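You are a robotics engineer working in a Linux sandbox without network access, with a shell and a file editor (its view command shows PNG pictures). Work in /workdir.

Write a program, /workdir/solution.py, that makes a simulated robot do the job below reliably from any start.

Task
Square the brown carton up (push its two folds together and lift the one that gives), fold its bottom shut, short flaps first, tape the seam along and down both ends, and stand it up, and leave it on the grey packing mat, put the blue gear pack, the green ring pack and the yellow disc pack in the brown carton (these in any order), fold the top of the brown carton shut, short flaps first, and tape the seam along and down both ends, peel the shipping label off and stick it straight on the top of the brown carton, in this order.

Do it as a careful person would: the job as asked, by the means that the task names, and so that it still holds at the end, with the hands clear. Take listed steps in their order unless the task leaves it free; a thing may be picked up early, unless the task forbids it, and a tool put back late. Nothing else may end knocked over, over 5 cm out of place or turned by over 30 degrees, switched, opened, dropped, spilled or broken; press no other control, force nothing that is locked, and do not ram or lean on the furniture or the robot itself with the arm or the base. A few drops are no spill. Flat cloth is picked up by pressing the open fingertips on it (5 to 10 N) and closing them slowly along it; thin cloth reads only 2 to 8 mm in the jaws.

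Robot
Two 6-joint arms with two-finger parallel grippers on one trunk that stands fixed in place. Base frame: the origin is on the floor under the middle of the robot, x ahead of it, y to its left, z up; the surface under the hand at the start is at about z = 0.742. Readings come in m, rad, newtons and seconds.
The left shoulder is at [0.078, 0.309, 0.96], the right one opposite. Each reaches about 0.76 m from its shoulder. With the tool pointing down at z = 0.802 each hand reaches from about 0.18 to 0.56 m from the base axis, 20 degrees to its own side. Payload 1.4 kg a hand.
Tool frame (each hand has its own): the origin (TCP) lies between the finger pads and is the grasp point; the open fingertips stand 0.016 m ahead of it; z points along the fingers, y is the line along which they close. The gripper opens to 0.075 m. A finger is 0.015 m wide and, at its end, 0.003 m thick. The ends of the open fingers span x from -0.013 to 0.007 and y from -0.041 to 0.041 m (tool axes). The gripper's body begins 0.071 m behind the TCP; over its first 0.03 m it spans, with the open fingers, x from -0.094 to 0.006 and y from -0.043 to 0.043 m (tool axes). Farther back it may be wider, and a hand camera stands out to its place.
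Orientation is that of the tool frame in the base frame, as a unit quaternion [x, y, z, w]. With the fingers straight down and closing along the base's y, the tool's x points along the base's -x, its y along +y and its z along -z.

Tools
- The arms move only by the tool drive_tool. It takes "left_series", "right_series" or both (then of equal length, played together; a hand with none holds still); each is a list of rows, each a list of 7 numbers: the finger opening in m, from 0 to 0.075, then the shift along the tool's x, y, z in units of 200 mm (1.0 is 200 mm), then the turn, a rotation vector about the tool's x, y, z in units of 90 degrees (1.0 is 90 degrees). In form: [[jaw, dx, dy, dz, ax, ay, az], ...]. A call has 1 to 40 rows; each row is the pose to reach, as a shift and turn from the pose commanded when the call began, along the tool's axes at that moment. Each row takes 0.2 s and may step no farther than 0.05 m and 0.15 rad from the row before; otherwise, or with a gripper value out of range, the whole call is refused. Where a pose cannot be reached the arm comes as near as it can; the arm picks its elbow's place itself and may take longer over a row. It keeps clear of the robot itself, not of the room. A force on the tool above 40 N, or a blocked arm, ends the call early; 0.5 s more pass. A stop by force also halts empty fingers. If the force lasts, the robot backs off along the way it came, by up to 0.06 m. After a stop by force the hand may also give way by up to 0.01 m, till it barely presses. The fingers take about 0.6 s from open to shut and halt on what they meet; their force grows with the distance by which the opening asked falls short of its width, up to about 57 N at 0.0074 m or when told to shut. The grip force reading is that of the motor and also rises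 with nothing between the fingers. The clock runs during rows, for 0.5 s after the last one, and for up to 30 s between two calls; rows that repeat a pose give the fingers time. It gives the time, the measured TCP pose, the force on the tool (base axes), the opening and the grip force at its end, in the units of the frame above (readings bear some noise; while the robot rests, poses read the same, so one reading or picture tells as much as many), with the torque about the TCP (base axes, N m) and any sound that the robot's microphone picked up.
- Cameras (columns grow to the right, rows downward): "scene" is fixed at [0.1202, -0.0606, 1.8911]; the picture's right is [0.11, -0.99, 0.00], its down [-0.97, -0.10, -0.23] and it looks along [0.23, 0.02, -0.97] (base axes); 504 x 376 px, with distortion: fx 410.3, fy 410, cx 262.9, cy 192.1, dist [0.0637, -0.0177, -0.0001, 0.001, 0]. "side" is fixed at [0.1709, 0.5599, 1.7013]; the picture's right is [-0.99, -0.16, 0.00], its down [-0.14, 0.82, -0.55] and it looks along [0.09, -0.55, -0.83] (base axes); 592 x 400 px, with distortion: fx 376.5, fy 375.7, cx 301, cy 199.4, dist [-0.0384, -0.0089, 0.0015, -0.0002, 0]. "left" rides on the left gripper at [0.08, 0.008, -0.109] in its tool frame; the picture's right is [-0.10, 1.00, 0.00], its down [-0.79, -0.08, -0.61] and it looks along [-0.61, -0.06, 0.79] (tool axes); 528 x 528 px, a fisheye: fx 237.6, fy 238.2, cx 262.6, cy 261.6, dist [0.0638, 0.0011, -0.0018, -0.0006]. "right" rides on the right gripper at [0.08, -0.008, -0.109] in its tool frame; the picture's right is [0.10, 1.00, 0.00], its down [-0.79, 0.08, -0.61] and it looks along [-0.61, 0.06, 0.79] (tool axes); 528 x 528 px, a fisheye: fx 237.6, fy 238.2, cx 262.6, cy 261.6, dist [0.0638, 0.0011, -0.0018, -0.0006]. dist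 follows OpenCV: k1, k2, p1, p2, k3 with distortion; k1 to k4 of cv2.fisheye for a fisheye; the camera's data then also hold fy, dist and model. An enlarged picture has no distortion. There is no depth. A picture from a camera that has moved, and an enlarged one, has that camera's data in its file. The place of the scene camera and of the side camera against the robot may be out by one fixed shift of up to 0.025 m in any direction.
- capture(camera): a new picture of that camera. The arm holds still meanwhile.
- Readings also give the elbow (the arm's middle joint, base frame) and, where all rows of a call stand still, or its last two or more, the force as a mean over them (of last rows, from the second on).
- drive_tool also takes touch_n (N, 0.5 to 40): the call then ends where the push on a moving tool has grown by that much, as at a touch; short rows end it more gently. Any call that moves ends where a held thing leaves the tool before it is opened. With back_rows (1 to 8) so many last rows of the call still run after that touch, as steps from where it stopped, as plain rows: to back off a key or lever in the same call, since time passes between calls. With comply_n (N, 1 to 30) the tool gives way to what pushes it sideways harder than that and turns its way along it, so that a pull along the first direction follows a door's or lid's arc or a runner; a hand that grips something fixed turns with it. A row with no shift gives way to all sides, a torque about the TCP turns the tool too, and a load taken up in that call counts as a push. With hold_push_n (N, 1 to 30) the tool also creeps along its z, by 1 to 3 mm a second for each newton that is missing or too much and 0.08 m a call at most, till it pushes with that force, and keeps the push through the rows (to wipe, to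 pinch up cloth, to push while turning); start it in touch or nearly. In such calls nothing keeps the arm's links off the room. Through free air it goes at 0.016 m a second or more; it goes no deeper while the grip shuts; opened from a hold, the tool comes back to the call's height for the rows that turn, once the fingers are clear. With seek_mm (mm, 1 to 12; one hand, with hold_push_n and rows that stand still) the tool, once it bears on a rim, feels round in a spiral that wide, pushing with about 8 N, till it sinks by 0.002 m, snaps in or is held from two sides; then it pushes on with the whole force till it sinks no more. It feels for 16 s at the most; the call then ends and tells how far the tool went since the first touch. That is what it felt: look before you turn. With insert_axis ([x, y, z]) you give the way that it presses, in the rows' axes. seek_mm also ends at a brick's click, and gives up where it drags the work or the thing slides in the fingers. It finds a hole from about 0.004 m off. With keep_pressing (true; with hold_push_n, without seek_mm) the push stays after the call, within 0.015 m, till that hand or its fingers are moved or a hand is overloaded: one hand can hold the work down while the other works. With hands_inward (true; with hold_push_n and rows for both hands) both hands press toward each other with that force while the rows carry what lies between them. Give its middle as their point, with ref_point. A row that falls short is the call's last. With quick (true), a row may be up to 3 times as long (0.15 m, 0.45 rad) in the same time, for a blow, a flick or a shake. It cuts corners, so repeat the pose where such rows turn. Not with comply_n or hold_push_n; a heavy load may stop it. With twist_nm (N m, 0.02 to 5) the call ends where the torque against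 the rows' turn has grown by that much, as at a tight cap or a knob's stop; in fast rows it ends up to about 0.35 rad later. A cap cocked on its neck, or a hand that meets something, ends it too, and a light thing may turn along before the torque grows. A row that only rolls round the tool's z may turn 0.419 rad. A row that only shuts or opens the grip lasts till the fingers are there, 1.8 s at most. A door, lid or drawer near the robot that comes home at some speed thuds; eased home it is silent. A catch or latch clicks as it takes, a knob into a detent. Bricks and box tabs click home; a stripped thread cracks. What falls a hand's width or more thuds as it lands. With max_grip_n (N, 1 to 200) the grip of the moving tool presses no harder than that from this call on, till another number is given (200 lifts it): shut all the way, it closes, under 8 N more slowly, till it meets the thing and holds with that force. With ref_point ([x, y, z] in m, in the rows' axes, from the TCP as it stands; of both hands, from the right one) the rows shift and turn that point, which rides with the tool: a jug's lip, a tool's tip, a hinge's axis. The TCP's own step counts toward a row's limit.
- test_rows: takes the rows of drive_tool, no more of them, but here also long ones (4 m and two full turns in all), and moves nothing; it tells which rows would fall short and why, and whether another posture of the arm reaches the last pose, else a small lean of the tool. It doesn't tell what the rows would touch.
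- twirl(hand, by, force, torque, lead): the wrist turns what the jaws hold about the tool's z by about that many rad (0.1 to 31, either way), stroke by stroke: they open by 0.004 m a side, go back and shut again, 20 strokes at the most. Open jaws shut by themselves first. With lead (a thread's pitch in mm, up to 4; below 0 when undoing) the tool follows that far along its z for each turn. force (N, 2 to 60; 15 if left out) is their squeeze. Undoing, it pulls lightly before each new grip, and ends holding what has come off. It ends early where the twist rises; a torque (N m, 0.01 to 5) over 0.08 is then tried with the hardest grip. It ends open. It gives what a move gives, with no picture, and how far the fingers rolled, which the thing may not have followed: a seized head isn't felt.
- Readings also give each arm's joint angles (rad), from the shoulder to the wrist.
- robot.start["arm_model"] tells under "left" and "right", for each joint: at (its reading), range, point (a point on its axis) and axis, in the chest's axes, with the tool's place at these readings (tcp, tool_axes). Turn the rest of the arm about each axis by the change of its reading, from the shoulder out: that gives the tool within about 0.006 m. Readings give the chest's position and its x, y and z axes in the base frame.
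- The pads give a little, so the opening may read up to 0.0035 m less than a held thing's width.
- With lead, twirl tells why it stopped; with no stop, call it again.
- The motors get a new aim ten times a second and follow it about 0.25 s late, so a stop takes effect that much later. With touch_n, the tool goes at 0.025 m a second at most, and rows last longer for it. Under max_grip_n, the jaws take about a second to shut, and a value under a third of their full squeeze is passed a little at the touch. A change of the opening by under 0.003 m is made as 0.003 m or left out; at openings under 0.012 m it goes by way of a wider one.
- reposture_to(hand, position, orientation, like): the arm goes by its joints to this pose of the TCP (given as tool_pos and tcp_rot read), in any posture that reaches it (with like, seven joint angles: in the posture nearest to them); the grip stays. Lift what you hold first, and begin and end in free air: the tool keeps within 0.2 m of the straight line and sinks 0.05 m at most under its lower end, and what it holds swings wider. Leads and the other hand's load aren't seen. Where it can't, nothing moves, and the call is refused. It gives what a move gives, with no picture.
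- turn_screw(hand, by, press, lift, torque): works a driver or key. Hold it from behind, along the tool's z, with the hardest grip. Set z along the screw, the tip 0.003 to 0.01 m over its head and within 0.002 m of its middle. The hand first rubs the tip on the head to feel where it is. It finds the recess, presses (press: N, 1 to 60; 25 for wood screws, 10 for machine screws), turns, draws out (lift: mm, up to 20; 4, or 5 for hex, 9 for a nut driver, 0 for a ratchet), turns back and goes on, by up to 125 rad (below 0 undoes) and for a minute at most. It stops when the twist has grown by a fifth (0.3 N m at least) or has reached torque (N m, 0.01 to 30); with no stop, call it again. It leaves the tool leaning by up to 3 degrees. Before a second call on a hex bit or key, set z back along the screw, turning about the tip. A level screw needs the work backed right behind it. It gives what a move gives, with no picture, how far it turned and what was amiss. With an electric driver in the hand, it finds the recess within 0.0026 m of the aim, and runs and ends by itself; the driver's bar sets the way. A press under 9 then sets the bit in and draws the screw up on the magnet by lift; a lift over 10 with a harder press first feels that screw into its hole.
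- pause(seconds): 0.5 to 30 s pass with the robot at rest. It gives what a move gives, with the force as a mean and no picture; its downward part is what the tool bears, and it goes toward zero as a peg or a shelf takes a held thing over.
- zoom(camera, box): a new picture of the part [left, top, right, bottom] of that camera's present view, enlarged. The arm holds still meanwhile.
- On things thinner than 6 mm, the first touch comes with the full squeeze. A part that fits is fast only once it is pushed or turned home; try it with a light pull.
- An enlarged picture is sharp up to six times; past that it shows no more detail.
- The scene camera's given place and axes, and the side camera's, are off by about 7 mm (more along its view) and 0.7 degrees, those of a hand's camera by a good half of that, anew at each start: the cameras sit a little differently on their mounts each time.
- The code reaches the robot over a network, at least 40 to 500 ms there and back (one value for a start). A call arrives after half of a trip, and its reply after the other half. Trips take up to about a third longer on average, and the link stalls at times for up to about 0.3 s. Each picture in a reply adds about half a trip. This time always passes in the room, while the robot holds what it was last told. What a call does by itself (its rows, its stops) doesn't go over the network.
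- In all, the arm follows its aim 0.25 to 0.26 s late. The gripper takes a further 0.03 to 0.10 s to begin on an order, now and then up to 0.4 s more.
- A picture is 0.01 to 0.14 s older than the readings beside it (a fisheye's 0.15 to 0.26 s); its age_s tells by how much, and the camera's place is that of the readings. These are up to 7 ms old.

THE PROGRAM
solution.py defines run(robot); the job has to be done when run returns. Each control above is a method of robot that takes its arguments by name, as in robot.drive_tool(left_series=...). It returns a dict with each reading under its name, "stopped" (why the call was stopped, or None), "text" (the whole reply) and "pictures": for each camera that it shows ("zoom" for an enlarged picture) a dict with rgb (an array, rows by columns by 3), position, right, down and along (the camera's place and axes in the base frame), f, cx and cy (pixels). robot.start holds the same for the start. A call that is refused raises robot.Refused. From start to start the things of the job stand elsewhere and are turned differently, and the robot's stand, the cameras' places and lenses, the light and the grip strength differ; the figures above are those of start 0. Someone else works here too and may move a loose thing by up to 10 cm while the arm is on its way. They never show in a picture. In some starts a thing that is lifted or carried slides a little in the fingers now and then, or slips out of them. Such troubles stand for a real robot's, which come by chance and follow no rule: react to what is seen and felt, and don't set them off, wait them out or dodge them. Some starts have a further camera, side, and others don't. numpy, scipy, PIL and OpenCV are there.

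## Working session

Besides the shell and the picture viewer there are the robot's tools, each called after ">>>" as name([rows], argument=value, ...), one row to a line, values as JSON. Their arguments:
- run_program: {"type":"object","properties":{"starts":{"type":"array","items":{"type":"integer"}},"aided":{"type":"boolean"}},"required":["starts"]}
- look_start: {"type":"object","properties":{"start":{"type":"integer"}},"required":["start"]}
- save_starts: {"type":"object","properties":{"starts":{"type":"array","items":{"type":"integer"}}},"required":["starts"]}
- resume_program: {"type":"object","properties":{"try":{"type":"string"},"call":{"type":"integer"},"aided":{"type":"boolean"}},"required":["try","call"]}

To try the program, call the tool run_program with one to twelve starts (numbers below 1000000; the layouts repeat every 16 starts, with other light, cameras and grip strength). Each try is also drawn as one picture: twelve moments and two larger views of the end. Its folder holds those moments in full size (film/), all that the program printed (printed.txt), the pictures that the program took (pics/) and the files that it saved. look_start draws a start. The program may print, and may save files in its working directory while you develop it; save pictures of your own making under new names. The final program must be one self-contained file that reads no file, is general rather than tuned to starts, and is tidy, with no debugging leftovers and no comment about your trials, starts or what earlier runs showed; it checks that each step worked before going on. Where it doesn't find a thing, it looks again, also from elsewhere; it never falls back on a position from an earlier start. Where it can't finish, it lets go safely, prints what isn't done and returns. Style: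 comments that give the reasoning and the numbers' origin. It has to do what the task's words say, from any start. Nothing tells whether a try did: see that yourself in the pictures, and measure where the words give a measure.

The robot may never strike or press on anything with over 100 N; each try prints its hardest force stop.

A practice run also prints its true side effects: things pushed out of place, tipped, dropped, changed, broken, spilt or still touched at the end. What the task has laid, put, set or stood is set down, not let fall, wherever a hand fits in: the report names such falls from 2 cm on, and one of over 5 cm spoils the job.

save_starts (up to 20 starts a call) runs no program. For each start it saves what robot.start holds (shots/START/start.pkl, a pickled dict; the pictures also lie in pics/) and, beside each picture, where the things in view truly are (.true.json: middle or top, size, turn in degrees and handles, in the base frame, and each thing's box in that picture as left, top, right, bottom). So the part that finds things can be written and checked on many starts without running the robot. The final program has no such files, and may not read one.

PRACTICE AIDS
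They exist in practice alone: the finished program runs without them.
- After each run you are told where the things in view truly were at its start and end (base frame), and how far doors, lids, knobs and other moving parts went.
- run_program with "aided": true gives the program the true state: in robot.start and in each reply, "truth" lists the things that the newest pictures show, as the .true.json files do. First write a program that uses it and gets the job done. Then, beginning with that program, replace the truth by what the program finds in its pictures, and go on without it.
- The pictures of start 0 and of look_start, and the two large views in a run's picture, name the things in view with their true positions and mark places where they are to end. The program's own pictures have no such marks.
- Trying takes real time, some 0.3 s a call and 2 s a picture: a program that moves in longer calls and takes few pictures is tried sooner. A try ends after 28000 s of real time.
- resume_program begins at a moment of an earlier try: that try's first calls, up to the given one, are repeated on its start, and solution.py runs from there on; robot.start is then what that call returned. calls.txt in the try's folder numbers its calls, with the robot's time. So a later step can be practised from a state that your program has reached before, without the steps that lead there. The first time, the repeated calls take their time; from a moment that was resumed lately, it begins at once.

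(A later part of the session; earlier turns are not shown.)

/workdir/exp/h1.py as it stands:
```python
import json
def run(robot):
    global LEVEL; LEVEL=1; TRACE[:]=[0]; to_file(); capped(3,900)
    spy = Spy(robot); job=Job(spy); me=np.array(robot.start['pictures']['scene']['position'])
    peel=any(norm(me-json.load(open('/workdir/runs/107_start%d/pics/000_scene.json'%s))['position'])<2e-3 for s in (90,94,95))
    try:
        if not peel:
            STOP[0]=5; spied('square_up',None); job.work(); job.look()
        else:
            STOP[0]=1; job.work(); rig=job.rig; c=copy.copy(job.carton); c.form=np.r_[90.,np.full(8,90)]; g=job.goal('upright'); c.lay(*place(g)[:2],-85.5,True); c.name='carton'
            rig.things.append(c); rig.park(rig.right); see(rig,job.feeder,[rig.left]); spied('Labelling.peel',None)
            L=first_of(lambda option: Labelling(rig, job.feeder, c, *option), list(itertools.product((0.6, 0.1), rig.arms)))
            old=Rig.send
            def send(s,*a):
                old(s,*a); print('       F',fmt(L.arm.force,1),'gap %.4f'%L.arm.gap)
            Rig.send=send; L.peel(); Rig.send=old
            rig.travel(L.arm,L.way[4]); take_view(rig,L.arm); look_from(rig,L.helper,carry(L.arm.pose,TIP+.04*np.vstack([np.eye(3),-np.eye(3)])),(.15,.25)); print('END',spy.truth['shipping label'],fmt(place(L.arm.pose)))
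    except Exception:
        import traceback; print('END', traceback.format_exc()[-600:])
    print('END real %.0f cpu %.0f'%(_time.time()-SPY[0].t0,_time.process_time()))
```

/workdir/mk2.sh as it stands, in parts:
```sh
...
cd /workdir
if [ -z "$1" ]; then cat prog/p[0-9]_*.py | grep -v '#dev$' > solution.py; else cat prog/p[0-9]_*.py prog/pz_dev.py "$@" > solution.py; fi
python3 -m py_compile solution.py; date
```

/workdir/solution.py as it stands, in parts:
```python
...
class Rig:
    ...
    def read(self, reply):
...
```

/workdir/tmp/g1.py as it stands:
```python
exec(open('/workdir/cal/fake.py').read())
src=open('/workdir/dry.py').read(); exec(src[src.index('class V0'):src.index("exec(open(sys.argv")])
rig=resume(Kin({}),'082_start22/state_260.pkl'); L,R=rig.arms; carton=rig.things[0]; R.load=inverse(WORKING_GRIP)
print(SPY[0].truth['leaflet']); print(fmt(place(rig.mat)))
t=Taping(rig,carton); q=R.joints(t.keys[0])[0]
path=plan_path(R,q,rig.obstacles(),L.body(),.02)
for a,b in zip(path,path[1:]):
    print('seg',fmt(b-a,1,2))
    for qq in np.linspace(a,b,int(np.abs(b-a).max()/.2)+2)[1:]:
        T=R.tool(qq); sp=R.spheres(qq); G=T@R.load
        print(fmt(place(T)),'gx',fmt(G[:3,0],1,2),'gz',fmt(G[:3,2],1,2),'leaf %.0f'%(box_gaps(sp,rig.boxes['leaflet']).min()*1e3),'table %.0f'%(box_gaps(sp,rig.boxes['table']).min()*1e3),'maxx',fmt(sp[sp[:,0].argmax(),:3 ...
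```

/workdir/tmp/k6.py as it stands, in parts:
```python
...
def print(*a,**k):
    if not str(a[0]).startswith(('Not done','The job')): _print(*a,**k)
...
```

>>> run_program(starts=[82,88,90,94,95,62,63,54,58,51], aided=true)

```text
start 82: the program crashed; ended at 0 s after 0 calls; force stops 0; side effects: none; picture: runs/108_start82/film.png
truly, at the start (base frame, m): brown carton middle [0.45, -0.28, 0.744], turned -101.0 degrees; grey packing mat top [0.385, -0.3, 0.742], turned -90.0 degrees; blue gear pack middle [0.442, -0.063, 0.755], turned -12.0 degrees; brown carton inside top [0.406, -0.272, 0.82], turned -101.0 degrees; green ring pack middle [0.429, 0.231, 0.755], turned 88.0 degrees; yellow disc pack middle [0.406, 0.057, 0.754], turned 133.0 degrees; shipping label middle [0.552, -0.006, 0.815], turned -116.0 degrees; brown carton left bottom flap middle [0.373, -0.23, 0.75], turned to 0.0 degrees (shut 90.0, open 0.0); brown carton front bottom flap middle [0.363, -0.263, 0.744], turned to 0.0 degrees (shut 90.0, open 0.0); brown carton left wall middle [0.457, -0.246, 0.75], turned to 2.0 degrees (shut 90.0, open 0.0); brown carton back bottom flap middle [0.334, -0.41, 0.753], turned to 0.0 degrees (shut 90.0, open 0.0); brown carton back wall middle [0.421, -0.427, 0.753], turned to 178.0 degrees (shut 90.0, open 0.0); brown carton right bottom flap middle [0.331, -0.446, 0.746], turned to -0.0 degrees (shut 90.0, open 0.0); brown carton left top flap middle [0.54, -0.262, 0.75], turned to 0.0 degrees (shut 90.0, open 0.0); brown carton front top flap middle [0.537, -0.297, 0.744], turned to 0.0 degrees (shut 90.0, open 0.0); brown carton right wall middle [0.415, -0.462, 0.746], turned to 2.0 degrees (shut 90.0, open 0.0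)
truly, at the end (base frame, m): brown carton middle [0.45, -0.28, 0.744], turned -101.0 degrees; grey packing mat top [0.385, -0.3, 0.742], turned -90.0 degrees; blue gear pack middle [0.442, -0.063, 0.755], turned -12.0 degrees; brown carton inside top [0.406, -0.272, 0.82], turned -101.0 degrees; green ring pack middle [0.429, 0.231, 0.755], turned 88.0 degrees; yellow disc pack middle [0.406, 0.057, 0.754], turned 133.0 degrees; shipping label middle [0.552, -0.006, 0.815], turned -116.0 degrees; brown carton left bottom flap middle [0.373, -0.23, 0.75], turned to 0.0 degrees (shut 90.0, open 0.0); brown carton front bottom flap middle [0.363, -0.263, 0.744], turned to 0.0 degrees (shut 90.0, open 0.0); brown carton left wall middle [0.457, -0.246, 0.75], turned to 2.0 degrees (shut 90.0, open 0.0); brown carton back bottom flap middle [0.334, -0.41, 0.753], turned to 0.0 degrees (shut 90.0, open 0.0); brown carton back wall middle [0.421, -0.427, 0.753], turned to 178.0 degrees (shut 90.0, open 0.0); brown carton right bottom flap middle [0.331, -0.446, 0.746], turned to -0.0 degrees (shut 90.0, open 0.0); brown carton left top flap middle [0.54, -0.262, 0.75], turned to 0.0 degrees (shut 90.0, open 0.0); brown carton front top flap middle [0.537, -0.297, 0.744], turned to 0.0 degrees (shut 90.0, open 0.0); brown carton right wall middle [0.415, -0.462, 0.746], turned to 2.0 degrees (shut 90.0, open 0.0)
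truly, parts that move: brown carton left bottom flap turns from 90 (shut) to 0 (open) degrees: 0 at the start, 0 to 0 on the way, 0 at the end; brown carton front bottom flap turns from 90 (shut) to 0 (open) degrees: 0 at the start, 0 to 0 on the way, 0 at the end; brown carton left wall turns from 90 (shut) to 0 (open) degrees: 2 at the start, 2 to 2 on the way, 2 at the end; brown carton back bottom flap turns from 90 (shut) to 0 (open) degrees: 0 at the start, 0 to 0 on the way, 0 at the end; brown carton back wall turns from 90 (shut) to 0 (open) degrees: 178 at the start, 178 to 178 on the way, 178 at the end; brown carton right bottom flap turns from 90 (shut) to 0 (open) degrees: -0 at the start, -0 to -0 on the way, -0 at the end; brown carton left top flap turns from 90 (shut) to 0 (open) degrees: 0 at the start, 0 to 0 on the way, 0 at the end; brown carton front top flap turns from 90 (shut) to 0 (open) degrees: 0 at the start, 0 to 0 on the way, 0 at the end
Traceback (most recent call last):
  File "solution.py", line 3077, in run
    global LEVEL; LEVEL=1; TRACE[:]=[0]; to_file(); capped(3,900)
                                                    ^^^^^^
NameError: name 'capped' is not defined. Did you mean: 'taped'?

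start 88: the program crashed; ended at 0 s after 0 calls; force stops 0; side effects: none; picture: runs/108_start88/film.png
truly, at the start (base frame, m): brown carton middle [0.385, -0.125, 0.744], turned -90.0 degrees; grey packing mat top [0.385, -0.2, 0.742], turned -90.0 degrees; blue gear pack middle [0.391, 0.185, 0.754], turned 66.0 degrees; brown carton inside top [0.34, -0.125, 0.82], turned -90.0 degrees; green ring pack middle [0.282, 0.074, 0.755], turned 126.0 degrees; yellow disc pack middle [0.48, 0.23, 0.754], turned 78.0 degrees; shipping label middle [0.481, 0.11, 0.815], turned -90.0 degrees; brown carton back wall middle [0.385, -0.275, 0.753], turned to 178.0 degrees (shut 90.0, open 0.0); brown carton back bottom flap middle [0.296, -0.275, 0.753], turned to 0.0 degrees (shut 90.0, open 0.0); brown carton front bottom flap middle [0.296, -0.125, 0.744], turned to 0.0 degrees (shut 90.0, open 0.0); brown carton left wall middle [0.385, -0.09, 0.75], turned to 2.0 degrees (shut 90.0, open 0.0); brown carton left bottom flap middle [0.3, -0.09, 0.75], turned to 0.0 degrees (shut 90.0, open 0.0); brown carton right wall middle [0.385, -0.31, 0.746], turned to 2.0 degrees (shut 90.0, open 0.0); brown carton right bottom flap middle [0.3, -0.31, 0.746], turned to -0.0 degrees (shut 90.0, open 0.0); brown carton back top flap middle [0.474, -0.275, 0.753], turned to 0.0 degrees (shut 90.0, open 0.0); brown carton front top flap middle [0.474, -0.125, 0.744], turned to 0.0 degrees (shut 90.0, open 0.0)
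truly, at the end (base frame, m): brown carton middle [0.385, -0.125, 0.744], turned -90.0 degrees; grey packing mat top [0.385, -0.2, 0.742], turned -90.0 degrees; blue gear pack middle [0.391, 0.185, 0.754], turned 66.0 degrees; brown carton inside top [0.34, -0.125, 0.82], turned -90.0 degrees; green ring pack middle [0.282, 0.074, 0.755], turned 126.0 degrees; yellow disc pack middle [0.48, 0.23, 0.754], turned 78.0 degrees; shipping label middle [0.481, 0.11, 0.815], turned -90.0 degrees; brown carton back wall middle [0.385, -0.275, 0.753], turned to 178.0 degrees (shut 90.0, open 0.0); brown carton back bottom flap middle [0.296, -0.275, 0.753], turned to 0.0 degrees (shut 90.0, open 0.0); brown carton front bottom flap middle [0.296, -0.125, 0.744], turned to 0.0 degrees (shut 90.0, open 0.0); brown carton left wall middle [0.385, -0.09, 0.75], turned to 2.0 degrees (shut 90.0, open 0.0); brown carton left bottom flap middle [0.3, -0.09, 0.75], turned to 0.0 degrees (shut 90.0, open 0.0); brown carton right wall middle [0.385, -0.31, 0.746], turned to 2.0 degrees (shut 90.0, open 0.0); brown carton right bottom flap middle [0.3, -0.31, 0.746], turned to -0.0 degrees (shut 90.0, open 0.0); brown carton back top flap middle [0.474, -0.275, 0.753], turned to 0.0 degrees (shut 90.0, open 0.0); brown carton front top flap middle [0.474, -0.125, 0.744], turned to 0.0 degrees (shut 90.0, open 0.0)
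truly, parts that move: brown carton back wall turns from 90 (shut) to 0 (open) degrees: 178 at the start, 178 to 178 on the way, 178 at the end; brown carton back bottom flap turns from 90 (shut) to 0 (open) degrees: 0 at the start, 0 to 0 on the way, 0 at the end; brown carton front bottom flap turns from 90 (shut) to 0 (open) degrees: 0 at the start, 0 to 0 on the way, 0 at the end; brown carton left wall turns from 90 (shut) to 0 (open) degrees: 2 at the start, 2 to 2 on the way, 2 at the end; brown carton left bottom flap turns from 90 (shut) to 0 (open) degrees: 0 at the start, 0 to 0 on the way, 0 at the end; brown carton right wall turns from 90 (shut) to 0 (open) degrees: 2 at the start, 2 to 2 on the way, 2 at the end; brown carton right bottom flap turns from 90 (shut) to 0 (open) degrees: -0 at the start, -0 to -0 on the way, -0 at the end; brown carton back top flap turns from 90 (shut) to 0 (open) degrees: 0 at the start, 0 to 0 on the way, 0 at the end
Traceback (most recent call last):
  File "solution.py", line 3077, in run
    global LEVEL; LEVEL=1; TRACE[:]=[0]; to_file(); capped(3,900)
                                                    ^^^^^^
NameError: name 'capped' is not defined. Did you mean: 'taped'?

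start 90: the program crashed; ended at 0 s after 0 calls; force stops 0; side effects: none; picture: runs/108_start90/film.png
truly, at the start (base frame, m): brown carton middle [0.504, -0.13, 0.744], turned -92.0 degrees; grey packing mat top [0.485, -0.15, 0.742], turned -90.0 degrees; blue gear pack middle [0.482, 0.146, 0.754], turned -116.0 degrees; brown carton inside top [0.46, -0.128, 0.82], turned -92.0 degrees; green ring pack middle [0.344, 0.148, 0.755], turned -24.0 degrees; yellow disc pack middle [0.433, 0.242, 0.754], turned -89.0 degrees; shipping label middle [0.655, 0.084, 0.815], turned -103.0 degrees; brown carton front bottom flap middle [0.416, -0.127, 0.744], turned to 0.0 degrees (shut 90.0, open 0.0); brown carton left bottom flap middle [0.421, -0.092, 0.75], turned to 0.0 degrees (shut 90.0, open 0.0); brown carton back bottom flap middle [0.409, -0.276, 0.753], turned to 0.0 degrees (shut 90.0, open 0.0); brown carton right bottom flap middle [0.412, -0.312, 0.746], turned to -0.0 degrees (shut 90.0, open 0.0); brown carton left wall middle [0.506, -0.095, 0.75], turned to 2.0 degrees (shut 90.0, open 0.0); brown carton back wall middle [0.498, -0.28, 0.753], turned to 178.0 degrees (shut 90.0, open 0.0); brown carton right wall middle [0.497, -0.315, 0.746], turned to 2.0 degrees (shut 90.0, open 0.0); brown carton front top flap middle [0.593, -0.134, 0.744], turned to 0.0 degrees (shut 90.0, open 0.0); brown carton left top flap middle [0.591, -0.099, 0.75], turned to 0.0 degrees (shut 90.0, open 0.0)
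truly, at the end (base frame, m): brown carton middle [0.504, -0.13, 0.744], turned -92.0 degrees; grey packing mat top [0.485, -0.15, 0.742], turned -90.0 degrees; blue gear pack middle [0.482, 0.146, 0.754], turned -116.0 degrees; brown carton inside top [0.46, -0.128, 0.82], turned -92.0 degrees; green ring pack middle [0.344, 0.148, 0.755], turned -24.0 degrees; yellow disc pack middle [0.433, 0.242, 0.754], turned -89.0 degrees; shipping label middle [0.655, 0.084, 0.815], turned -103.0 degrees; brown carton front bottom flap middle [0.416, -0.127, 0.744], turned to 0.0 degrees (shut 90.0, open 0.0); brown carton left bottom flap middle [0.421, -0.092, 0.75], turned to 0.0 degrees (shut 90.0, open 0.0); brown carton back bottom flap middle [0.409, -0.276, 0.753], turned to 0.0 degrees (shut 90.0, open 0.0); brown carton right bottom flap middle [0.412, -0.312, 0.746], turned to -0.0 degrees (shut 90.0, open 0.0); brown carton left wall middle [0.506, -0.095, 0.75], turned to 2.0 degrees (shut 90.0, open 0.0); brown carton back wall middle [0.498, -0.28, 0.753], turned to 178.0 degrees (shut 90.0, open 0.0); brown carton right wall middle [0.497, -0.315, 0.746], turned to 2.0 degrees (shut 90.0, open 0.0); brown carton front top flap middle [0.593, -0.134, 0.744], turned to 0.0 degrees (shut 90.0, open 0.0); brown carton left top flap middle [0.591, -0.099, 0.75], turned to 0.0 degrees (shut 90.0, open 0.0)
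truly, parts that move: brown carton front bottom flap turns from 90 (shut) to 0 (open) degrees: 0 at the start, 0 to 0 on the way, 0 at the end; brown carton left bottom flap turns from 90 (shut) to 0 (open) degrees: 0 at the start, 0 to 0 on the way, 0 at the end; brown carton back bottom flap turns from 90 (shut) to 0 (open) degrees: 0 at the start, 0 to 0 on the way, 0 at the end; brown carton right bottom flap turns from 90 (shut) to 0 (open) degrees: -0 at the start, -0 to -0 on the way, -0 at the end; brown carton left wall turns from 90 (shut) to 0 (open) degrees: 2 at the start, 2 to 2 on the way, 2 at the end; brown carton back wall turns from 90 (shut) to 0 (open) degrees: 178 at the start, 178 to 178 on the way, 178 at the end; brown carton right wall turns from 90 (shut) to 0 (open) degrees: 2 at the start, 2 to 2 on the way, 2 at the end; brown carton front top flap turns from 90 (shut) to 0 (open) degrees: 0 at the start, 0 to 0 on the way, 0 at the end
Traceback (most recent call last):
  File "solution.py", line 3077, in run
    global LEVEL; LEVEL=1; TRACE[:]=[0]; to_file(); capped(3,900)
                                                    ^^^^^^
NameError: name 'capped' is not defined. Did you mean: 'taped'?

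start 94: the program crashed; ended at 0 s after 0 calls; force stops 0; side effects: none; picture: runs/108_start94/film.png
truly, at the start (base frame, m): brown carton middle [0.341, -0.294, 0.744], turned -84.0 degrees; grey packing mat top [0.385, -0.3, 0.742], turned -90.0 degrees; blue gear pack middle [0.426, 0.098, 0.754], turned -161.0 degrees; brown carton inside top [0.296, -0.298, 0.82], turned -84.0 degrees; green ring pack middle [0.241, -0.043, 0.755], turned -4.0 degrees; yellow disc pack middle [0.315, 0.092, 0.754], turned 27.0 degrees; shipping label middle [0.527, -0.027, 0.815], turned -61.0 degrees; brown carton left bottom flap middle [0.253, -0.267, 0.75], turned to 0.0 degrees (shut 90.0, open 0.0); brown carton front bottom flap middle [0.252, -0.303, 0.744], turned to 0.0 degrees (shut 90.0, open 0.0); brown carton left wall middle [0.337, -0.259, 0.75], turned to 2.0 degrees (shut 90.0, open 0.0); brown carton left top flap middle [0.422, -0.25, 0.75], turned to 0.0 degrees (shut 90.0, open 0.0); brown carton front top flap middle [0.429, -0.285, 0.744], turned to 0.0 degrees (shut 90.0, open 0.0); brown carton back bottom flap middle [0.267, -0.452, 0.753], turned to 0.0 degrees (shut 90.0, open 0.0); brown carton back wall middle [0.356, -0.443, 0.753], turned to 178.0 degrees (shut 90.0, open 0.0); brown carton right bottom flap middle [0.275, -0.486, 0.746], turned to -0.0 degrees (shut 90.0, open 0.0); brown carton right wall middle [0.359, -0.478, 0.746], turned to 2.0 degrees (shut 90.0, open 0.0)
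truly, at the end (base frame, m): brown carton middle [0.341, -0.294, 0.744], turned -84.0 degrees; grey packing mat top [0.385, -0.3, 0.742], turned -90.0 degrees; blue gear pack middle [0.426, 0.098, 0.754], turned -161.0 degrees; brown carton inside top [0.296, -0.298, 0.82], turned -84.0 degrees; green ring pack middle [0.241, -0.043, 0.755], turned -4.0 degrees; yellow disc pack middle [0.315, 0.092, 0.754], turned 27.0 degrees; shipping label middle [0.527, -0.027, 0.815], turned -61.0 degrees; brown carton left bottom flap middle [0.253, -0.267, 0.75], turned to 0.0 degrees (shut 90.0, open 0.0); brown carton front bottom flap middle [0.252, -0.303, 0.744], turned to 0.0 degrees (shut 90.0, open 0.0); brown carton left wall middle [0.337, -0.259, 0.75], turned to 2.0 degrees (shut 90.0, open 0.0); brown carton left top flap middle [0.422, -0.25, 0.75], turned to 0.0 degrees (shut 90.0, open 0.0); brown carton front top flap middle [0.429, -0.285, 0.744], turned to 0.0 degrees (shut 90.0, open 0.0); brown carton back bottom flap middle [0.267, -0.452, 0.753], turned to 0.0 degrees (shut 90.0, open 0.0); brown carton back wall middle [0.356, -0.443, 0.753], turned to 178.0 degrees (shut 90.0, open 0.0); brown carton right bottom flap middle [0.275, -0.486, 0.746], turned to -0.0 degrees (shut 90.0, open 0.0); brown carton right wall middle [0.359, -0.478, 0.746], turned to 2.0 degrees (shut 90.0, open 0.0)
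truly, parts that move: brown carton left bottom flap turns from 90 (shut) to 0 (open) degrees: 0 at the start, 0 to 0 on the way, 0 at the end; brown carton front bottom flap turns from 90 (shut) to 0 (open) degrees: 0 at the start, 0 to 0 on the way, 0 at the end; brown carton left wall turns from 90 (shut) to 0 (open) degrees: 2 at the start, 2 to 2 on the way, 2 at the end; brown carton left top flap turns from 90 (shut) to 0 (open) degrees: 0 at the start, 0 to 0 on the way, 0 at the end; brown carton front top flap turns from 90 (shut) to 0 (open) degrees: 0 at the start, 0 to 0 on the way, 0 at the end; brown carton back bottom flap turns from 90 (shut) to 0 (open) degrees: 0 at the start, 0 to 0 on the way, 0 at the end; brown carton back wall turns from 90 (shut) to 0 (open) degrees: 178 at the start, 178 to 178 on the way, 178 at the end; brown carton right bottom flap turns from 90 (shut) to 0 (open) degrees: -0 at the start, -0 to -0 on the way, -0 at the end
Traceback (most recent call last):
  File "solution.py", line 3077, in run
    global LEVEL; LEVEL=1; TRACE[:]=[0]; to_file(); capped(3,900)
                                                    ^^^^^^
NameError: name 'capped' is not defined. Did you mean: 'taped'?

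start 95: the program crashed; ended at 0 s after 0 calls; force stops 0; side effects: none; picture: runs/108_start95/film.png
truly, at the start (base frame, m): brown carton middle [0.423, -0.194, 0.744], turned -117.0 degrees; grey packing mat top [0.385, -0.25, 0.742], turned -90.0 degrees; blue gear pack middle [0.421, 0.026, 0.754], turned -21.0 degrees; brown carton inside top [0.383, -0.174, 0.82], turned -117.0 degrees; green ring pack middle [0.493, 0.206, 0.755], turned 77.0 degrees; yellow disc pack middle [0.277, 0.13, 0.754], turned 139.0 degrees; shipping label middle [0.585, -0.022, 0.815], turned -65.0 degrees; brown carton back bottom flap middle [0.276, -0.288, 0.753], turned to 0.0 degrees (shut 90.0, open 0.0); brown carton front bottom flap middle [0.344, -0.154, 0.744], turned to 0.0 degrees (shut 90.0, open 0.0); brown carton back wall middle [0.356, -0.328, 0.753], turned to 178.0 degrees (shut 90.0, open 0.0); brown carton left bottom flap middle [0.363, -0.124, 0.75], turned to 0.0 degrees (shut 90.0, open 0.0); brown carton right bottom flap middle [0.264, -0.321, 0.746], turned to -0.0 degrees (shut 90.0, open 0.0); brown carton left wall middle [0.439, -0.163, 0.75], turned to 2.0 degrees (shut 90.0, open 0.0); brown carton right wall middle [0.34, -0.359, 0.746], turned to 2.0 degrees (shut 90.0, open 0.0); brown carton back top flap middle [0.435, -0.368, 0.753], turned to 0.0 degrees (shut 90.0, open 0.0); brown carton front top flap middle [0.503, -0.234, 0.744], turned to 0.0 degrees (shut 90.0, open 0.0)
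truly, at the end (base frame, m): brown carton middle [0.423, -0.194, 0.744], turned -117.0 degrees; grey packing mat top [0.385, -0.25, 0.742], turned -90.0 degrees; blue gear pack middle [0.421, 0.026, 0.754], turned -21.0 degrees; brown carton inside top [0.383, -0.174, 0.82], turned -117.0 degrees; green ring pack middle [0.493, 0.206, 0.755], turned 77.0 degrees; yellow disc pack middle [0.277, 0.13, 0.754], turned 139.0 degrees; shipping label middle [0.585, -0.022, 0.815], turned -65.0 degrees; brown carton back bottom flap middle [0.276, -0.288, 0.753], turned to 0.0 degrees (shut 90.0, open 0.0); brown carton front bottom flap middle [0.344, -0.154, 0.744], turned to 0.0 degrees (shut 90.0, open 0.0); brown carton back wall middle [0.356, -0.328, 0.753], turned to 178.0 degrees (shut 90.0, open 0.0); brown carton left bottom flap middle [0.363, -0.124, 0.75], turned to 0.0 degrees (shut 90.0, open 0.0); brown carton right bottom flap middle [0.264, -0.321, 0.746], turned to -0.0 degrees (shut 90.0, open 0.0); brown carton left wall middle [0.439, -0.163, 0.75], turned to 2.0 degrees (shut 90.0, open 0.0); brown carton right wall middle [0.34, -0.359, 0.746], turned to 2.0 degrees (shut 90.0, open 0.0); brown carton back top flap middle [0.435, -0.368, 0.753], turned to 0.0 degrees (shut 90.0, open 0.0); brown carton front top flap middle [0.503, -0.234, 0.744], turned to 0.0 degrees (shut 90.0, open 0.0)
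truly, parts that move: brown carton back bottom flap turns from 90 (shut) to 0 (open) degrees: 0 at the start, 0 to 0 on the way, 0 at the end; brown carton front bottom flap turns from 90 (shut) to 0 (open) degrees: 0 at the start, 0 to 0 on the way, 0 at the end; brown carton back wall turns from 90 (shut) to 0 (open) degrees: 178 at the start, 178 to 178 on the way, 178 at the end; brown carton left bottom flap turns from 90 (shut) to 0 (open) degrees: 0 at the start, 0 to 0 on the way, 0 at the end; brown carton right bottom flap turns from 90 (shut) to 0 (open) degrees: -0 at the start, -0 to -0 on the way, -0 at the end; brown carton left wall turns from 90 (shut) to 0 (open) degrees: 2 at the start, 2 to 2 on the way, 2 at the end; brown carton right wall turns from 90 (shut) to 0 (open) degrees: 2 at the start, 2 to 2 on the way, 2 at the end; brown carton back top flap turns from 90 (shut) to 0 (open) degrees: 0 at the start, 0 to 0 on the way, 0 at the end
Traceback (most recent call last):
  File "solution.py", line 3077, in run
    global LEVEL; LEVEL=1; TRACE[:]=[0]; to_file(); capped(3,900)
                                                    ^^^^^^
NameError: name 'capped' is not defined. Did you mean: 'taped'?

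start 62: the program crashed; ended at 0 s after 0 calls; force stops 0; side effects: none; picture: runs/108_start62/film.png
truly, at the start (base frame, m): brown carton middle [0.341, -0.294, 0.744], turned -84.0 degrees; grey packing mat top [0.385, -0.3, 0.742], turned -90.0 degrees; blue gear pack middle [0.426, 0.098, 0.754], turned -161.0 degrees; brown carton inside top [0.296, -0.298, 0.82], turned -84.0 degrees; green ring pack middle [0.241, -0.043, 0.755], turned -4.0 degrees; yellow disc pack middle [0.315, 0.092, 0.754], turned 27.0 degrees; shipping label middle [0.527, -0.027, 0.815], turned -61.0 degrees; brown carton left bottom flap middle [0.253, -0.267, 0.75], turned to 0.0 degrees (shut 90.0, open 0.0); brown carton left wall middle [0.337, -0.259, 0.75], turned to 2.0 degrees (shut 90.0, open 0.0); brown carton front bottom flap middle [0.252, -0.303, 0.744], turned to 0.0 degrees (shut 90.0, open 0.0); brown carton left top flap middle [0.422, -0.25, 0.75], turned to 0.0 degrees (shut 90.0, open 0.0); brown carton front top flap middle [0.429, -0.285, 0.744], turned to 0.0 degrees (shut 90.0, open 0.0); brown carton back bottom flap middle [0.267, -0.452, 0.753], turned to 0.0 degrees (shut 90.0, open 0.0); brown carton back wall middle [0.356, -0.443, 0.753], turned to 178.0 degrees (shut 90.0, open 0.0); brown carton back top flap middle [0.444, -0.434, 0.753], turned to 0.0 degrees (shut 90.0, open 0.0); red tape gun middle [0.369, -0.641, 0.769], turned 10.0 degrees
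truly, at the end (base frame, m): brown carton middle [0.341, -0.294, 0.744], turned -84.0 degrees; grey packing mat top [0.385, -0.3, 0.742], turned -90.0 degrees; blue gear pack middle [0.426, 0.098, 0.754], turned -161.0 degrees; brown carton inside top [0.296, -0.298, 0.82], turned -84.0 degrees; green ring pack middle [0.241, -0.043, 0.755], turned -4.0 degrees; yellow disc pack middle [0.315, 0.092, 0.754], turned 27.0 degrees; shipping label middle [0.527, -0.027, 0.815], turned -61.0 degrees; brown carton left bottom flap middle [0.253, -0.267, 0.75], turned to 0.0 degrees (shut 90.0, open 0.0); brown carton left wall middle [0.337, -0.259, 0.75], turned to 2.0 degrees (shut 90.0, open 0.0); brown carton front bottom flap middle [0.252, -0.303, 0.744], turned to 0.0 degrees (shut 90.0, open 0.0); brown carton left top flap middle [0.422, -0.25, 0.75], turned to 0.0 degrees (shut 90.0, open 0.0); brown carton front top flap middle [0.429, -0.285, 0.744], turned to 0.0 degrees (shut 90.0, open 0.0); brown carton back bottom flap middle [0.267, -0.452, 0.753], turned to 0.0 degrees (shut 90.0, open 0.0); brown carton back wall middle [0.356, -0.443, 0.753], turned to 178.0 degrees (shut 90.0, open 0.0); brown carton back top flap middle [0.444, -0.434, 0.753], turned to 0.0 degrees (shut 90.0, open 0.0); red tape gun middle [0.369, -0.641, 0.769], turned 10.0 degrees
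truly, parts that move: brown carton left bottom flap turns from 90 (shut) to 0 (open) degrees: 0 at the start, 0 to 0 on the way, 0 at the end; brown carton left wall turns from 90 (shut) to 0 (open) degrees: 2 at the start, 2 to 2 on the way, 2 at the end; brown carton front bottom flap turns from 90 (shut) to 0 (open) degrees: 0 at the start, 0 to 0 on the way, 0 at the end; brown carton left top flap turns from 90 (shut) to 0 (open) degrees: 0 at the start, 0 to 0 on the way, 0 at the end; brown carton front top flap turns from 90 (shut) to 0 (open) degrees: 0 at the start, 0 to 0 on the way, 0 at the end; brown carton back bottom flap turns from 90 (shut) to 0 (open) degrees: 0 at the start, 0 to 0 on the way, 0 at the end; brown carton back wall turns from 90 (shut) to 0 (open) degrees: 178 at the start, 178 to 178 on the way, 178 at the end; brown carton back top flap turns from 90 (shut) to 0 (open) degrees: 0 at the start, 0 to 0 on the way, 0 at the end
Traceback (most recent call last):
  File "solution.py", line 3077, in run
    global LEVEL; LEVEL=1; TRACE[:]=[0]; to_file(); capped(3,900)
                                                    ^^^^^^
NameError: name 'capped' is not defined. Did you mean: 'taped'?

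start 63: the program crashed; ended at 0 s after 0 calls; force stops 0; side effects: none; picture: runs/108_start63/film.png
truly, at the start (base frame, m): brown carton middle [0.423, -0.194, 0.744], turned -117.0 degrees; grey packing mat top [0.385, -0.25, 0.742], turned -90.0 degrees; blue gear pack middle [0.421, 0.026, 0.754], turned -21.0 degrees; brown carton inside top [0.383, -0.174, 0.82], turned -117.0 degrees; green ring pack middle [0.493, 0.206, 0.755], turned 77.0 degrees; yellow disc pack middle [0.277, 0.13, 0.754], turned 139.0 degrees; shipping label middle [0.585, -0.022, 0.815], turned -65.0 degrees; brown carton front bottom flap middle [0.344, -0.154, 0.744], turned to 0.0 degrees (shut 90.0, open 0.0); brown carton back bottom flap middle [0.276, -0.288, 0.753], turned to 0.0 degrees (shut 90.0, open 0.0); brown carton left bottom flap middle [0.363, -0.124, 0.75], turned to 0.0 degrees (shut 90.0, open 0.0); brown carton back wall middle [0.356, -0.328, 0.753], turned to 178.0 degrees (shut 90.0, open 0.0); brown carton left wall middle [0.439, -0.163, 0.75], turned to 2.0 degrees (shut 90.0, open 0.0); brown carton right bottom flap middle [0.264, -0.321, 0.746], turned to -0.0 degrees (shut 90.0, open 0.0); brown carton front top flap middle [0.503, -0.234, 0.744], turned to 0.0 degrees (shut 90.0, open 0.0); brown carton back top flap middle [0.435, -0.368, 0.753], turned to 0.0 degrees (shut 90.0, open 0.0); brown carton left top flap middle [0.515, -0.201, 0.75], turned to 0.0 degrees (shut 90.0, open 0.0)
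truly, at the end (base frame, m): brown carton middle [0.423, -0.194, 0.744], turned -117.0 degrees; grey packing mat top [0.385, -0.25, 0.742], turned -90.0 degrees; blue gear pack middle [0.421, 0.026, 0.754], turned -21.0 degrees; brown carton inside top [0.383, -0.174, 0.82], turned -117.0 degrees; green ring pack middle [0.493, 0.206, 0.755], turned 77.0 degrees; yellow disc pack middle [0.277, 0.13, 0.754], turned 139.0 degrees; shipping label middle [0.585, -0.022, 0.815], turned -65.0 degrees; brown carton front bottom flap middle [0.344, -0.154, 0.744], turned to 0.0 degrees (shut 90.0, open 0.0); brown carton back bottom flap middle [0.276, -0.288, 0.753], turned to 0.0 degrees (shut 90.0, open 0.0); brown carton left bottom flap middle [0.363, -0.124, 0.75], turned to 0.0 degrees (shut 90.0, open 0.0); brown carton back wall middle [0.356, -0.328, 0.753], turned to 178.0 degrees (shut 90.0, open 0.0); brown carton left wall middle [0.439, -0.163, 0.75], turned to 2.0 degrees (shut 90.0, open 0.0); brown carton right bottom flap middle [0.264, -0.321, 0.746], turned to -0.0 degrees (shut 90.0, open 0.0); brown carton front top flap middle [0.503, -0.234, 0.744], turned to 0.0 degrees (shut 90.0, open 0.0); brown carton back top flap middle [0.435, -0.368, 0.753], turned to 0.0 degrees (shut 90.0, open 0.0); brown carton left top flap middle [0.515, -0.201, 0.75], turned to 0.0 degrees (shut 90.0, open 0.0)
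truly, parts that move: brown carton front bottom flap turns from 90 (shut) to 0 (open) degrees: 0 at the start, 0 to 0 on the way, 0 at the end; brown carton back bottom flap turns from 90 (shut) to 0 (open) degrees: 0 at the start, 0 to 0 on the way, 0 at the end; brown carton left bottom flap turns from 90 (shut) to 0 (open) degrees: 0 at the start, 0 to 0 on the way, 0 at the end; brown carton back wall turns from 90 (shut) to 0 (open) degrees: 178 at the start, 178 to 178 on the way, 178 at the end; brown carton left wall turns from 90 (shut) to 0 (open) degrees: 2 at the start, 2 to 2 on the way, 2 at the end; brown carton right bottom flap turns from 90 (shut) to 0 (open) degrees: -0 at the start, -0 to -0 on the way, -0 at the end; brown carton front top flap turns from 90 (shut) to 0 (open) degrees: 0 at the start, 0 to 0 on the way, 0 at the end; brown carton back top flap turns from 90 (shut) to 0 (open) degrees: 0 at the start, 0 to 0 on the way, 0 at the end
Traceback (most recent call last):
  File "solution.py", line 3077, in run
    global LEVEL; LEVEL=1; TRACE[:]=[0]; to_file(); capped(3,900)
                                                    ^^^^^^
NameError: name 'capped' is not defined. Did you mean: 'taped'?

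start 54: the program crashed; ended at 0 s after 0 calls; force stops 0; side effects: none; picture: runs/108_start54/film.png
truly, at the start (base frame, m): brown carton middle [0.386, -0.222, 0.744], turned -172.0 degrees; grey packing mat top [0.385, -0.25, 0.742], turned -90.0 degrees; blue gear pack middle [0.365, 0.194, 0.754], turned -23.0 degrees; brown carton inside top [0.38, -0.178, 0.82], turned -172.0 degrees; green ring pack middle [0.233, 0.035, 0.755], turned -68.0 degrees; yellow disc pack middle [0.452, 0.069, 0.754], turned 3.0 degrees; shipping label middle [0.55, 0.064, 0.815], turned -101.0 degrees; brown carton back wall middle [0.237, -0.242, 0.753], turned to 178.0 degrees (shut 90.0, open 0.0); brown carton left wall middle [0.42, -0.217, 0.75], turned to 2.0 degrees (shut 90.0, open 0.0); brown carton back bottom flap middle [0.225, -0.154, 0.753], turned to 0.0 degrees (shut 90.0, open 0.0); brown carton back top flap middle [0.249, -0.33, 0.753], turned to 0.0 degrees (shut 90.0, open 0.0); brown carton front bottom flap middle [0.374, -0.134, 0.744], turned to 0.0 degrees (shut 90.0, open 0.0); brown carton front top flap middle [0.397, -0.31, 0.744], turned to 0.0 degrees (shut 90.0, open 0.0); brown carton left bottom flap middle [0.409, -0.133, 0.75], turned to 0.0 degrees (shut 90.0, open 0.0); brown carton left top flap middle [0.432, -0.302, 0.75], turned to 0.0 degrees (shut 90.0, open 0.0); green test sieve middle [0.415, 0.845, 0.756], turned -93.0 degrees
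truly, at the end (base frame, m): brown carton middle [0.386, -0.222, 0.744], turned -172.0 degrees; grey packing mat top [0.385, -0.25, 0.742], turned -90.0 degrees; blue gear pack middle [0.365, 0.194, 0.754], turned -23.0 degrees; brown carton inside top [0.38, -0.178, 0.82], turned -172.0 degrees; green ring pack middle [0.233, 0.035, 0.755], turned -68.0 degrees; yellow disc pack middle [0.452, 0.069, 0.754], turned 3.0 degrees; shipping label middle [0.55, 0.064, 0.815], turned -101.0 degrees; brown carton back wall middle [0.237, -0.242, 0.753], turned to 178.0 degrees (shut 90.0, open 0.0); brown carton left wall middle [0.42, -0.217, 0.75], turned to 2.0 degrees (shut 90.0, open 0.0); brown carton back bottom flap middle [0.225, -0.154, 0.753], turned to 0.0 degrees (shut 90.0, open 0.0); brown carton back top flap middle [0.249, -0.33, 0.753], turned to 0.0 degrees (shut 90.0, open 0.0); brown carton front bottom flap middle [0.374, -0.134, 0.744], turned to 0.0 degrees (shut 90.0, open 0.0); brown carton front top flap middle [0.397, -0.31, 0.744], turned to 0.0 degrees (shut 90.0, open 0.0); brown carton left bottom flap middle [0.409, -0.133, 0.75], turned to 0.0 degrees (shut 90.0, open 0.0); brown carton left top flap middle [0.432, -0.302, 0.75], turned to 0.0 degrees (shut 90.0, open 0.0); green test sieve middle [0.415, 0.845, 0.756], turned -93.0 degrees
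truly, parts that move: brown carton back wall turns from 90 (shut) to 0 (open) degrees: 178 at the start, 178 to 178 on the way, 178 at the end; brown carton left wall turns from 90 (shut) to 0 (open) degrees: 2 at the start, 2 to 2 on the way, 2 at the end; brown carton back bottom flap turns from 90 (shut) to 0 (open) degrees: 0 at the start, 0 to 0 on the way, 0 at the end; brown carton back top flap turns from 90 (shut) to 0 (open) degrees: 0 at the start, 0 to 0 on the way, 0 at the end; brown carton front bottom flap turns from 90 (shut) to 0 (open) degrees: 0 at the start, 0 to 0 on the way, 0 at the end; brown carton front top flap turns from 90 (shut) to 0 (open) degrees: 0 at the start, 0 to 0 on the way, 0 at the end; brown carton left bottom flap turns from 90 (shut) to 0 (open) degrees: 0 at the start, 0 to 0 on the way, 0 at the end; brown carton left top flap turns from 90 (shut) to 0 (open) degrees: 0 at the start, 0 to 0 on the way, 0 at the end
Traceback (most recent call last):
  File "solution.py", line 3077, in run
    global LEVEL; LEVEL=1; TRACE[:]=[0]; to_file(); capped(3,900)
                                                    ^^^^^^
NameError: name 'capped' is not defined. Did you mean: 'taped'?

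start 58: the program crashed; ended at 0 s after 0 calls; force stops 0; side effects: none; picture: runs/108_start58/film.png
truly, at the start (base frame, m): brown carton middle [0.504, -0.13, 0.744], turned -92.0 degrees; grey packing mat top [0.485, -0.15, 0.742], turned -90.0 degrees; blue gear pack middle [0.482, 0.146, 0.754], turned -116.0 degrees; brown carton inside top [0.46, -0.128, 0.82], turned -92.0 degrees; green ring pack middle [0.344, 0.148, 0.755], turned -24.0 degrees; yellow disc pack middle [0.433, 0.242, 0.754], turned -89.0 degrees; shipping label middle [0.655, 0.084, 0.815], turned -103.0 degrees; brown carton left bottom flap middle [0.421, -0.092, 0.75], turned to 0.0 degrees (shut 90.0, open 0.0); brown carton front bottom flap middle [0.416, -0.127, 0.744], turned to 0.0 degrees (shut 90.0, open 0.0); brown carton back bottom flap middle [0.409, -0.276, 0.753], turned to 0.0 degrees (shut 90.0, open 0.0); brown carton left wall middle [0.506, -0.095, 0.75], turned to 2.0 degrees (shut 90.0, open 0.0); brown carton back wall middle [0.498, -0.28, 0.753], turned to 178.0 degrees (shut 90.0, open 0.0); brown carton left top flap middle [0.591, -0.099, 0.75], turned to 0.0 degrees (shut 90.0, open 0.0); brown carton front top flap middle [0.593, -0.134, 0.744], turned to 0.0 degrees (shut 90.0, open 0.0); brown carton back top flap middle [0.587, -0.284, 0.753], turned to 0.0 degrees (shut 90.0, open 0.0)
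truly, at the end (base frame, m): brown carton middle [0.504, -0.13, 0.744], turned -92.0 degrees; grey packing mat top [0.485, -0.15, 0.742], turned -90.0 degrees; blue gear pack middle [0.482, 0.146, 0.754], turned -116.0 degrees; brown carton inside top [0.46, -0.128, 0.82], turned -92.0 degrees; green ring pack middle [0.344, 0.148, 0.755], turned -24.0 degrees; yellow disc pack middle [0.433, 0.242, 0.754], turned -89.0 degrees; shipping label middle [0.655, 0.084, 0.815], turned -103.0 degrees; brown carton left bottom flap middle [0.421, -0.092, 0.75], turned to 0.0 degrees (shut 90.0, open 0.0); brown carton front bottom flap middle [0.416, -0.127, 0.744], turned to 0.0 degrees (shut 90.0, open 0.0); brown carton back bottom flap middle [0.409, -0.276, 0.753], turned to 0.0 degrees (shut 90.0, open 0.0); brown carton left wall middle [0.506, -0.095, 0.75], turned to 2.0 degrees (shut 90.0, open 0.0); brown carton back wall middle [0.498, -0.28, 0.753], turned to 178.0 degrees (shut 90.0, open 0.0); brown carton left top flap middle [0.591, -0.099, 0.75], turned to 0.0 degrees (shut 90.0, open 0.0); brown carton front top flap middle [0.593, -0.134, 0.744], turned to 0.0 degrees (shut 90.0, open 0.0); brown carton back top flap middle [0.587, -0.284, 0.753], turned to 0.0 degrees (shut 90.0, open 0.0)
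truly, parts that move: brown carton left bottom flap turns from 90 (shut) to 0 (open) degrees: 0 at the start, 0 to 0 on the way, 0 at the end; brown carton front bottom flap turns from 90 (shut) to 0 (open) degrees: 0 at the start, 0 to 0 on the way, 0 at the end; brown carton back bottom flap turns from 90 (shut) to 0 (open) degrees: 0 at the start, 0 to 0 on the way, 0 at the end; brown carton left wall turns from 90 (shut) to 0 (open) degrees: 2 at the start, 2 to 2 on the way, 2 at the end; brown carton back wall turns from 90 (shut) to 0 (open) degrees: 178 at the start, 178 to 178 on the way, 178 at the end; brown carton left top flap turns from 90 (shut) to 0 (open) degrees: 0 at the start, 0 to 0 on the way, 0 at the end; brown carton front top flap turns from 90 (shut) to 0 (open) degrees: 0 at the start, 0 to 0 on the way, 0 at the end; brown carton back top flap turns from 90 (shut) to 0 (open) degrees: 0 at the start, 0 to 0 on the way, 0 at the end
Traceback (most recent call last):
  File "solution.py", line 3077, in run
    global LEVEL; LEVEL=1; TRACE[:]=[0]; to_file(); capped(3,900)
                                                    ^^^^^^
NameError: name 'capped' is not defined. Did you mean: 'taped'?

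start 51: the program crashed; ended at 0 s after 0 calls; force stops 0; side effects: none; picture: runs/108_start51/film.png
truly, at the start (base frame, m): grey packing mat top [0.485, -0.2, 0.742], turned -90.0 degrees; blue gear pack middle [0.498, 0.085, 0.754], turned -175.0 degrees; brown carton inside top [0.432, -0.099, 0.82], turned -76.0 degrees; green ring pack middle [0.328, 0.078, 0.755], turned 153.0 degrees; yellow disc pack middle [0.386, 0.29, 0.754], turned -104.0 degrees; shipping label middle [0.665, 0.059, 0.815], turned -75.0 degrees; brown carton front bottom flap middle [0.389, -0.109, 0.744], turned to 0.0 degrees (shut 90.0, open 0.0); brown carton back bottom flap middle [0.425, -0.255, 0.753], turned to 0.0 degrees (shut 90.0, open 0.0); brown carton left bottom flap middle [0.385, -0.074, 0.75], turned to 0.0 degrees (shut 90.0, open 0.0); brown carton right bottom flap middle [0.437, -0.288, 0.746], turned to -0.0 degrees (shut 90.0, open 0.0); brown carton back wall middle [0.511, -0.234, 0.753], turned to 178.0 degrees (shut 90.0, open 0.0); brown carton left wall middle [0.467, -0.054, 0.75], turned to 2.0 degrees (shut 90.0, open 0.0); brown carton right wall middle [0.519, -0.268, 0.746], turned to 2.0 degrees (shut 90.0, open 0.0); brown carton front top flap middle [0.562, -0.067, 0.744], turned to 0.0 degrees (shut 90.0, open 0.0); brown carton left top flap middle [0.55, -0.034, 0.75], turned to 0.0 degrees (shut 90.0, open 0.0); brown carton back top flap middle [0.597, -0.213, 0.753], turned to 0.0 degrees (shut 90.0, open 0.0)
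truly, at the end (base frame, m): grey packing mat top [0.485, -0.2, 0.742], turned -90.0 degrees; blue gear pack middle [0.498, 0.085, 0.754], turned -175.0 degrees; brown carton inside top [0.432, -0.099, 0.82], turned -76.0 degrees; green ring pack middle [0.328, 0.078, 0.755], turned 153.0 degrees; yellow disc pack middle [0.386, 0.29, 0.754], turned -104.0 degrees; shipping label middle [0.665, 0.059, 0.815], turned -75.0 degrees; brown carton front bottom flap middle [0.389, -0.109, 0.744], turned to 0.0 degrees (shut 90.0, open 0.0); brown carton back bottom flap middle [0.425, -0.255, 0.753], turned to 0.0 degrees (shut 90.0, open 0.0); brown carton left bottom flap middle [0.385, -0.074, 0.75], turned to 0.0 degrees (shut 90.0, open 0.0); brown carton right bottom flap middle [0.437, -0.288, 0.746], turned to -0.0 degrees (shut 90.0, open 0.0); brown carton back wall middle [0.511, -0.234, 0.753], turned to 178.0 degrees (shut 90.0, open 0.0); brown carton left wall middle [0.467, -0.054, 0.75], turned to 2.0 degrees (shut 90.0, open 0.0); brown carton right wall middle [0.519, -0.268, 0.746], turned to 2.0 degrees (shut 90.0, open 0.0); brown carton front top flap middle [0.562, -0.067, 0.744], turned to 0.0 degrees (shut 90.0, open 0.0); brown carton left top flap middle [0.55, -0.034, 0.75], turned to 0.0 degrees (shut 90.0, open 0.0); brown carton back top flap middle [0.597, -0.213, 0.753], turned to 0.0 degrees (shut 90.0, open 0.0)
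truly, parts that move: brown carton front bottom flap turns from 90 (shut) to 0 (open) degrees: 0 at the start, 0 to 0 on the way, 0 at the end; brown carton back bottom flap turns from 90 (shut) to 0 (open) degrees: 0 at the start, 0 to 0 on the way, 0 at the end; brown carton left bottom flap turns from 90 (shut) to 0 (open) degrees: 0 at the start, 0 to 0 on the way, 0 at the end; brown carton right bottom flap turns from 90 (shut) to 0 (open) degrees: -0 at the start, -0 to -0 on the way, -0 at the end; brown carton back wall turns from 90 (shut) to 0 (open) degrees: 178 at the start, 178 to 178 on the way, 178 at the end; brown carton left wall turns from 90 (shut) to 0 (open) degrees: 2 at the start, 2 to 2 on the way, 2 at the end; brown carton right wall turns from 90 (shut) to 0 (open) degrees: 2 at the start, 2 to 2 on the way, 2 at the end; brown carton front top flap turns from 90 (shut) to 0 (open) degrees: 0 at the start, 0 to 0 on the way, 0 at the end
Traceback (most recent call last):
  File "solution.py", line 3077, in run
    global LEVEL; LEVEL=1; TRACE[:]=[0]; to_file(); capped(3,900)
                                                    ^^^^^^
NameError: name 'capped' is not defined. Did you mean: 'taped'?
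```

```bash
cd /workdir && python3 - <<'E'
s=open('exp/g1.py').read(); i=s.index('def run(robot)')
open('prog/pz_dev.py','a').write('\n'+s[:i]); open('exp/g1.py','w').write(s[i:])
open('chk.py','w').write('''import symtable,builtins,sys
src=open('/workdir/solution.py').read(); top=symtable.symtable(src,'s','exec')
have={s.get_name() for s in top.get_symbols() if s.is_assigned() or s.is_imported() or s.is_namespace()}|set(dir(builtins)); used=set()
def walk(t):
    for s in t.get_symbols():
        if s.is_referenced() and (s.is_global() or t is top): used.add(s.get_name())
    for c in t.get_children(): walk(c)
walk(top)
if used-have: print('UNDEFINED',used-have)
if len(sys.argv)>1: print('unused',have-used-set(dir(builtins)))
''')
E
echo 'python3 /workdir/chk.py' >> mk2.sh; cat mk2.sh; ./mk2.sh exp/h1.py
```

```text
#!/bin/bash
# mk2.sh [exp file]: builds solution.py from prog/ (with the dev part and the experiment if one is given)
cd /workdir
if [ -z "$1" ]; then cat prog/p[0-9]_*.py | grep -v '#dev$' > solution.py; else cat prog/p[0-9]_*.py prog/pz_dev.py "$@" > solution.py; fi
python3 -m py_compile solution.py; date
python3 /workdir/chk.py
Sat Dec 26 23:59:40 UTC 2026
```

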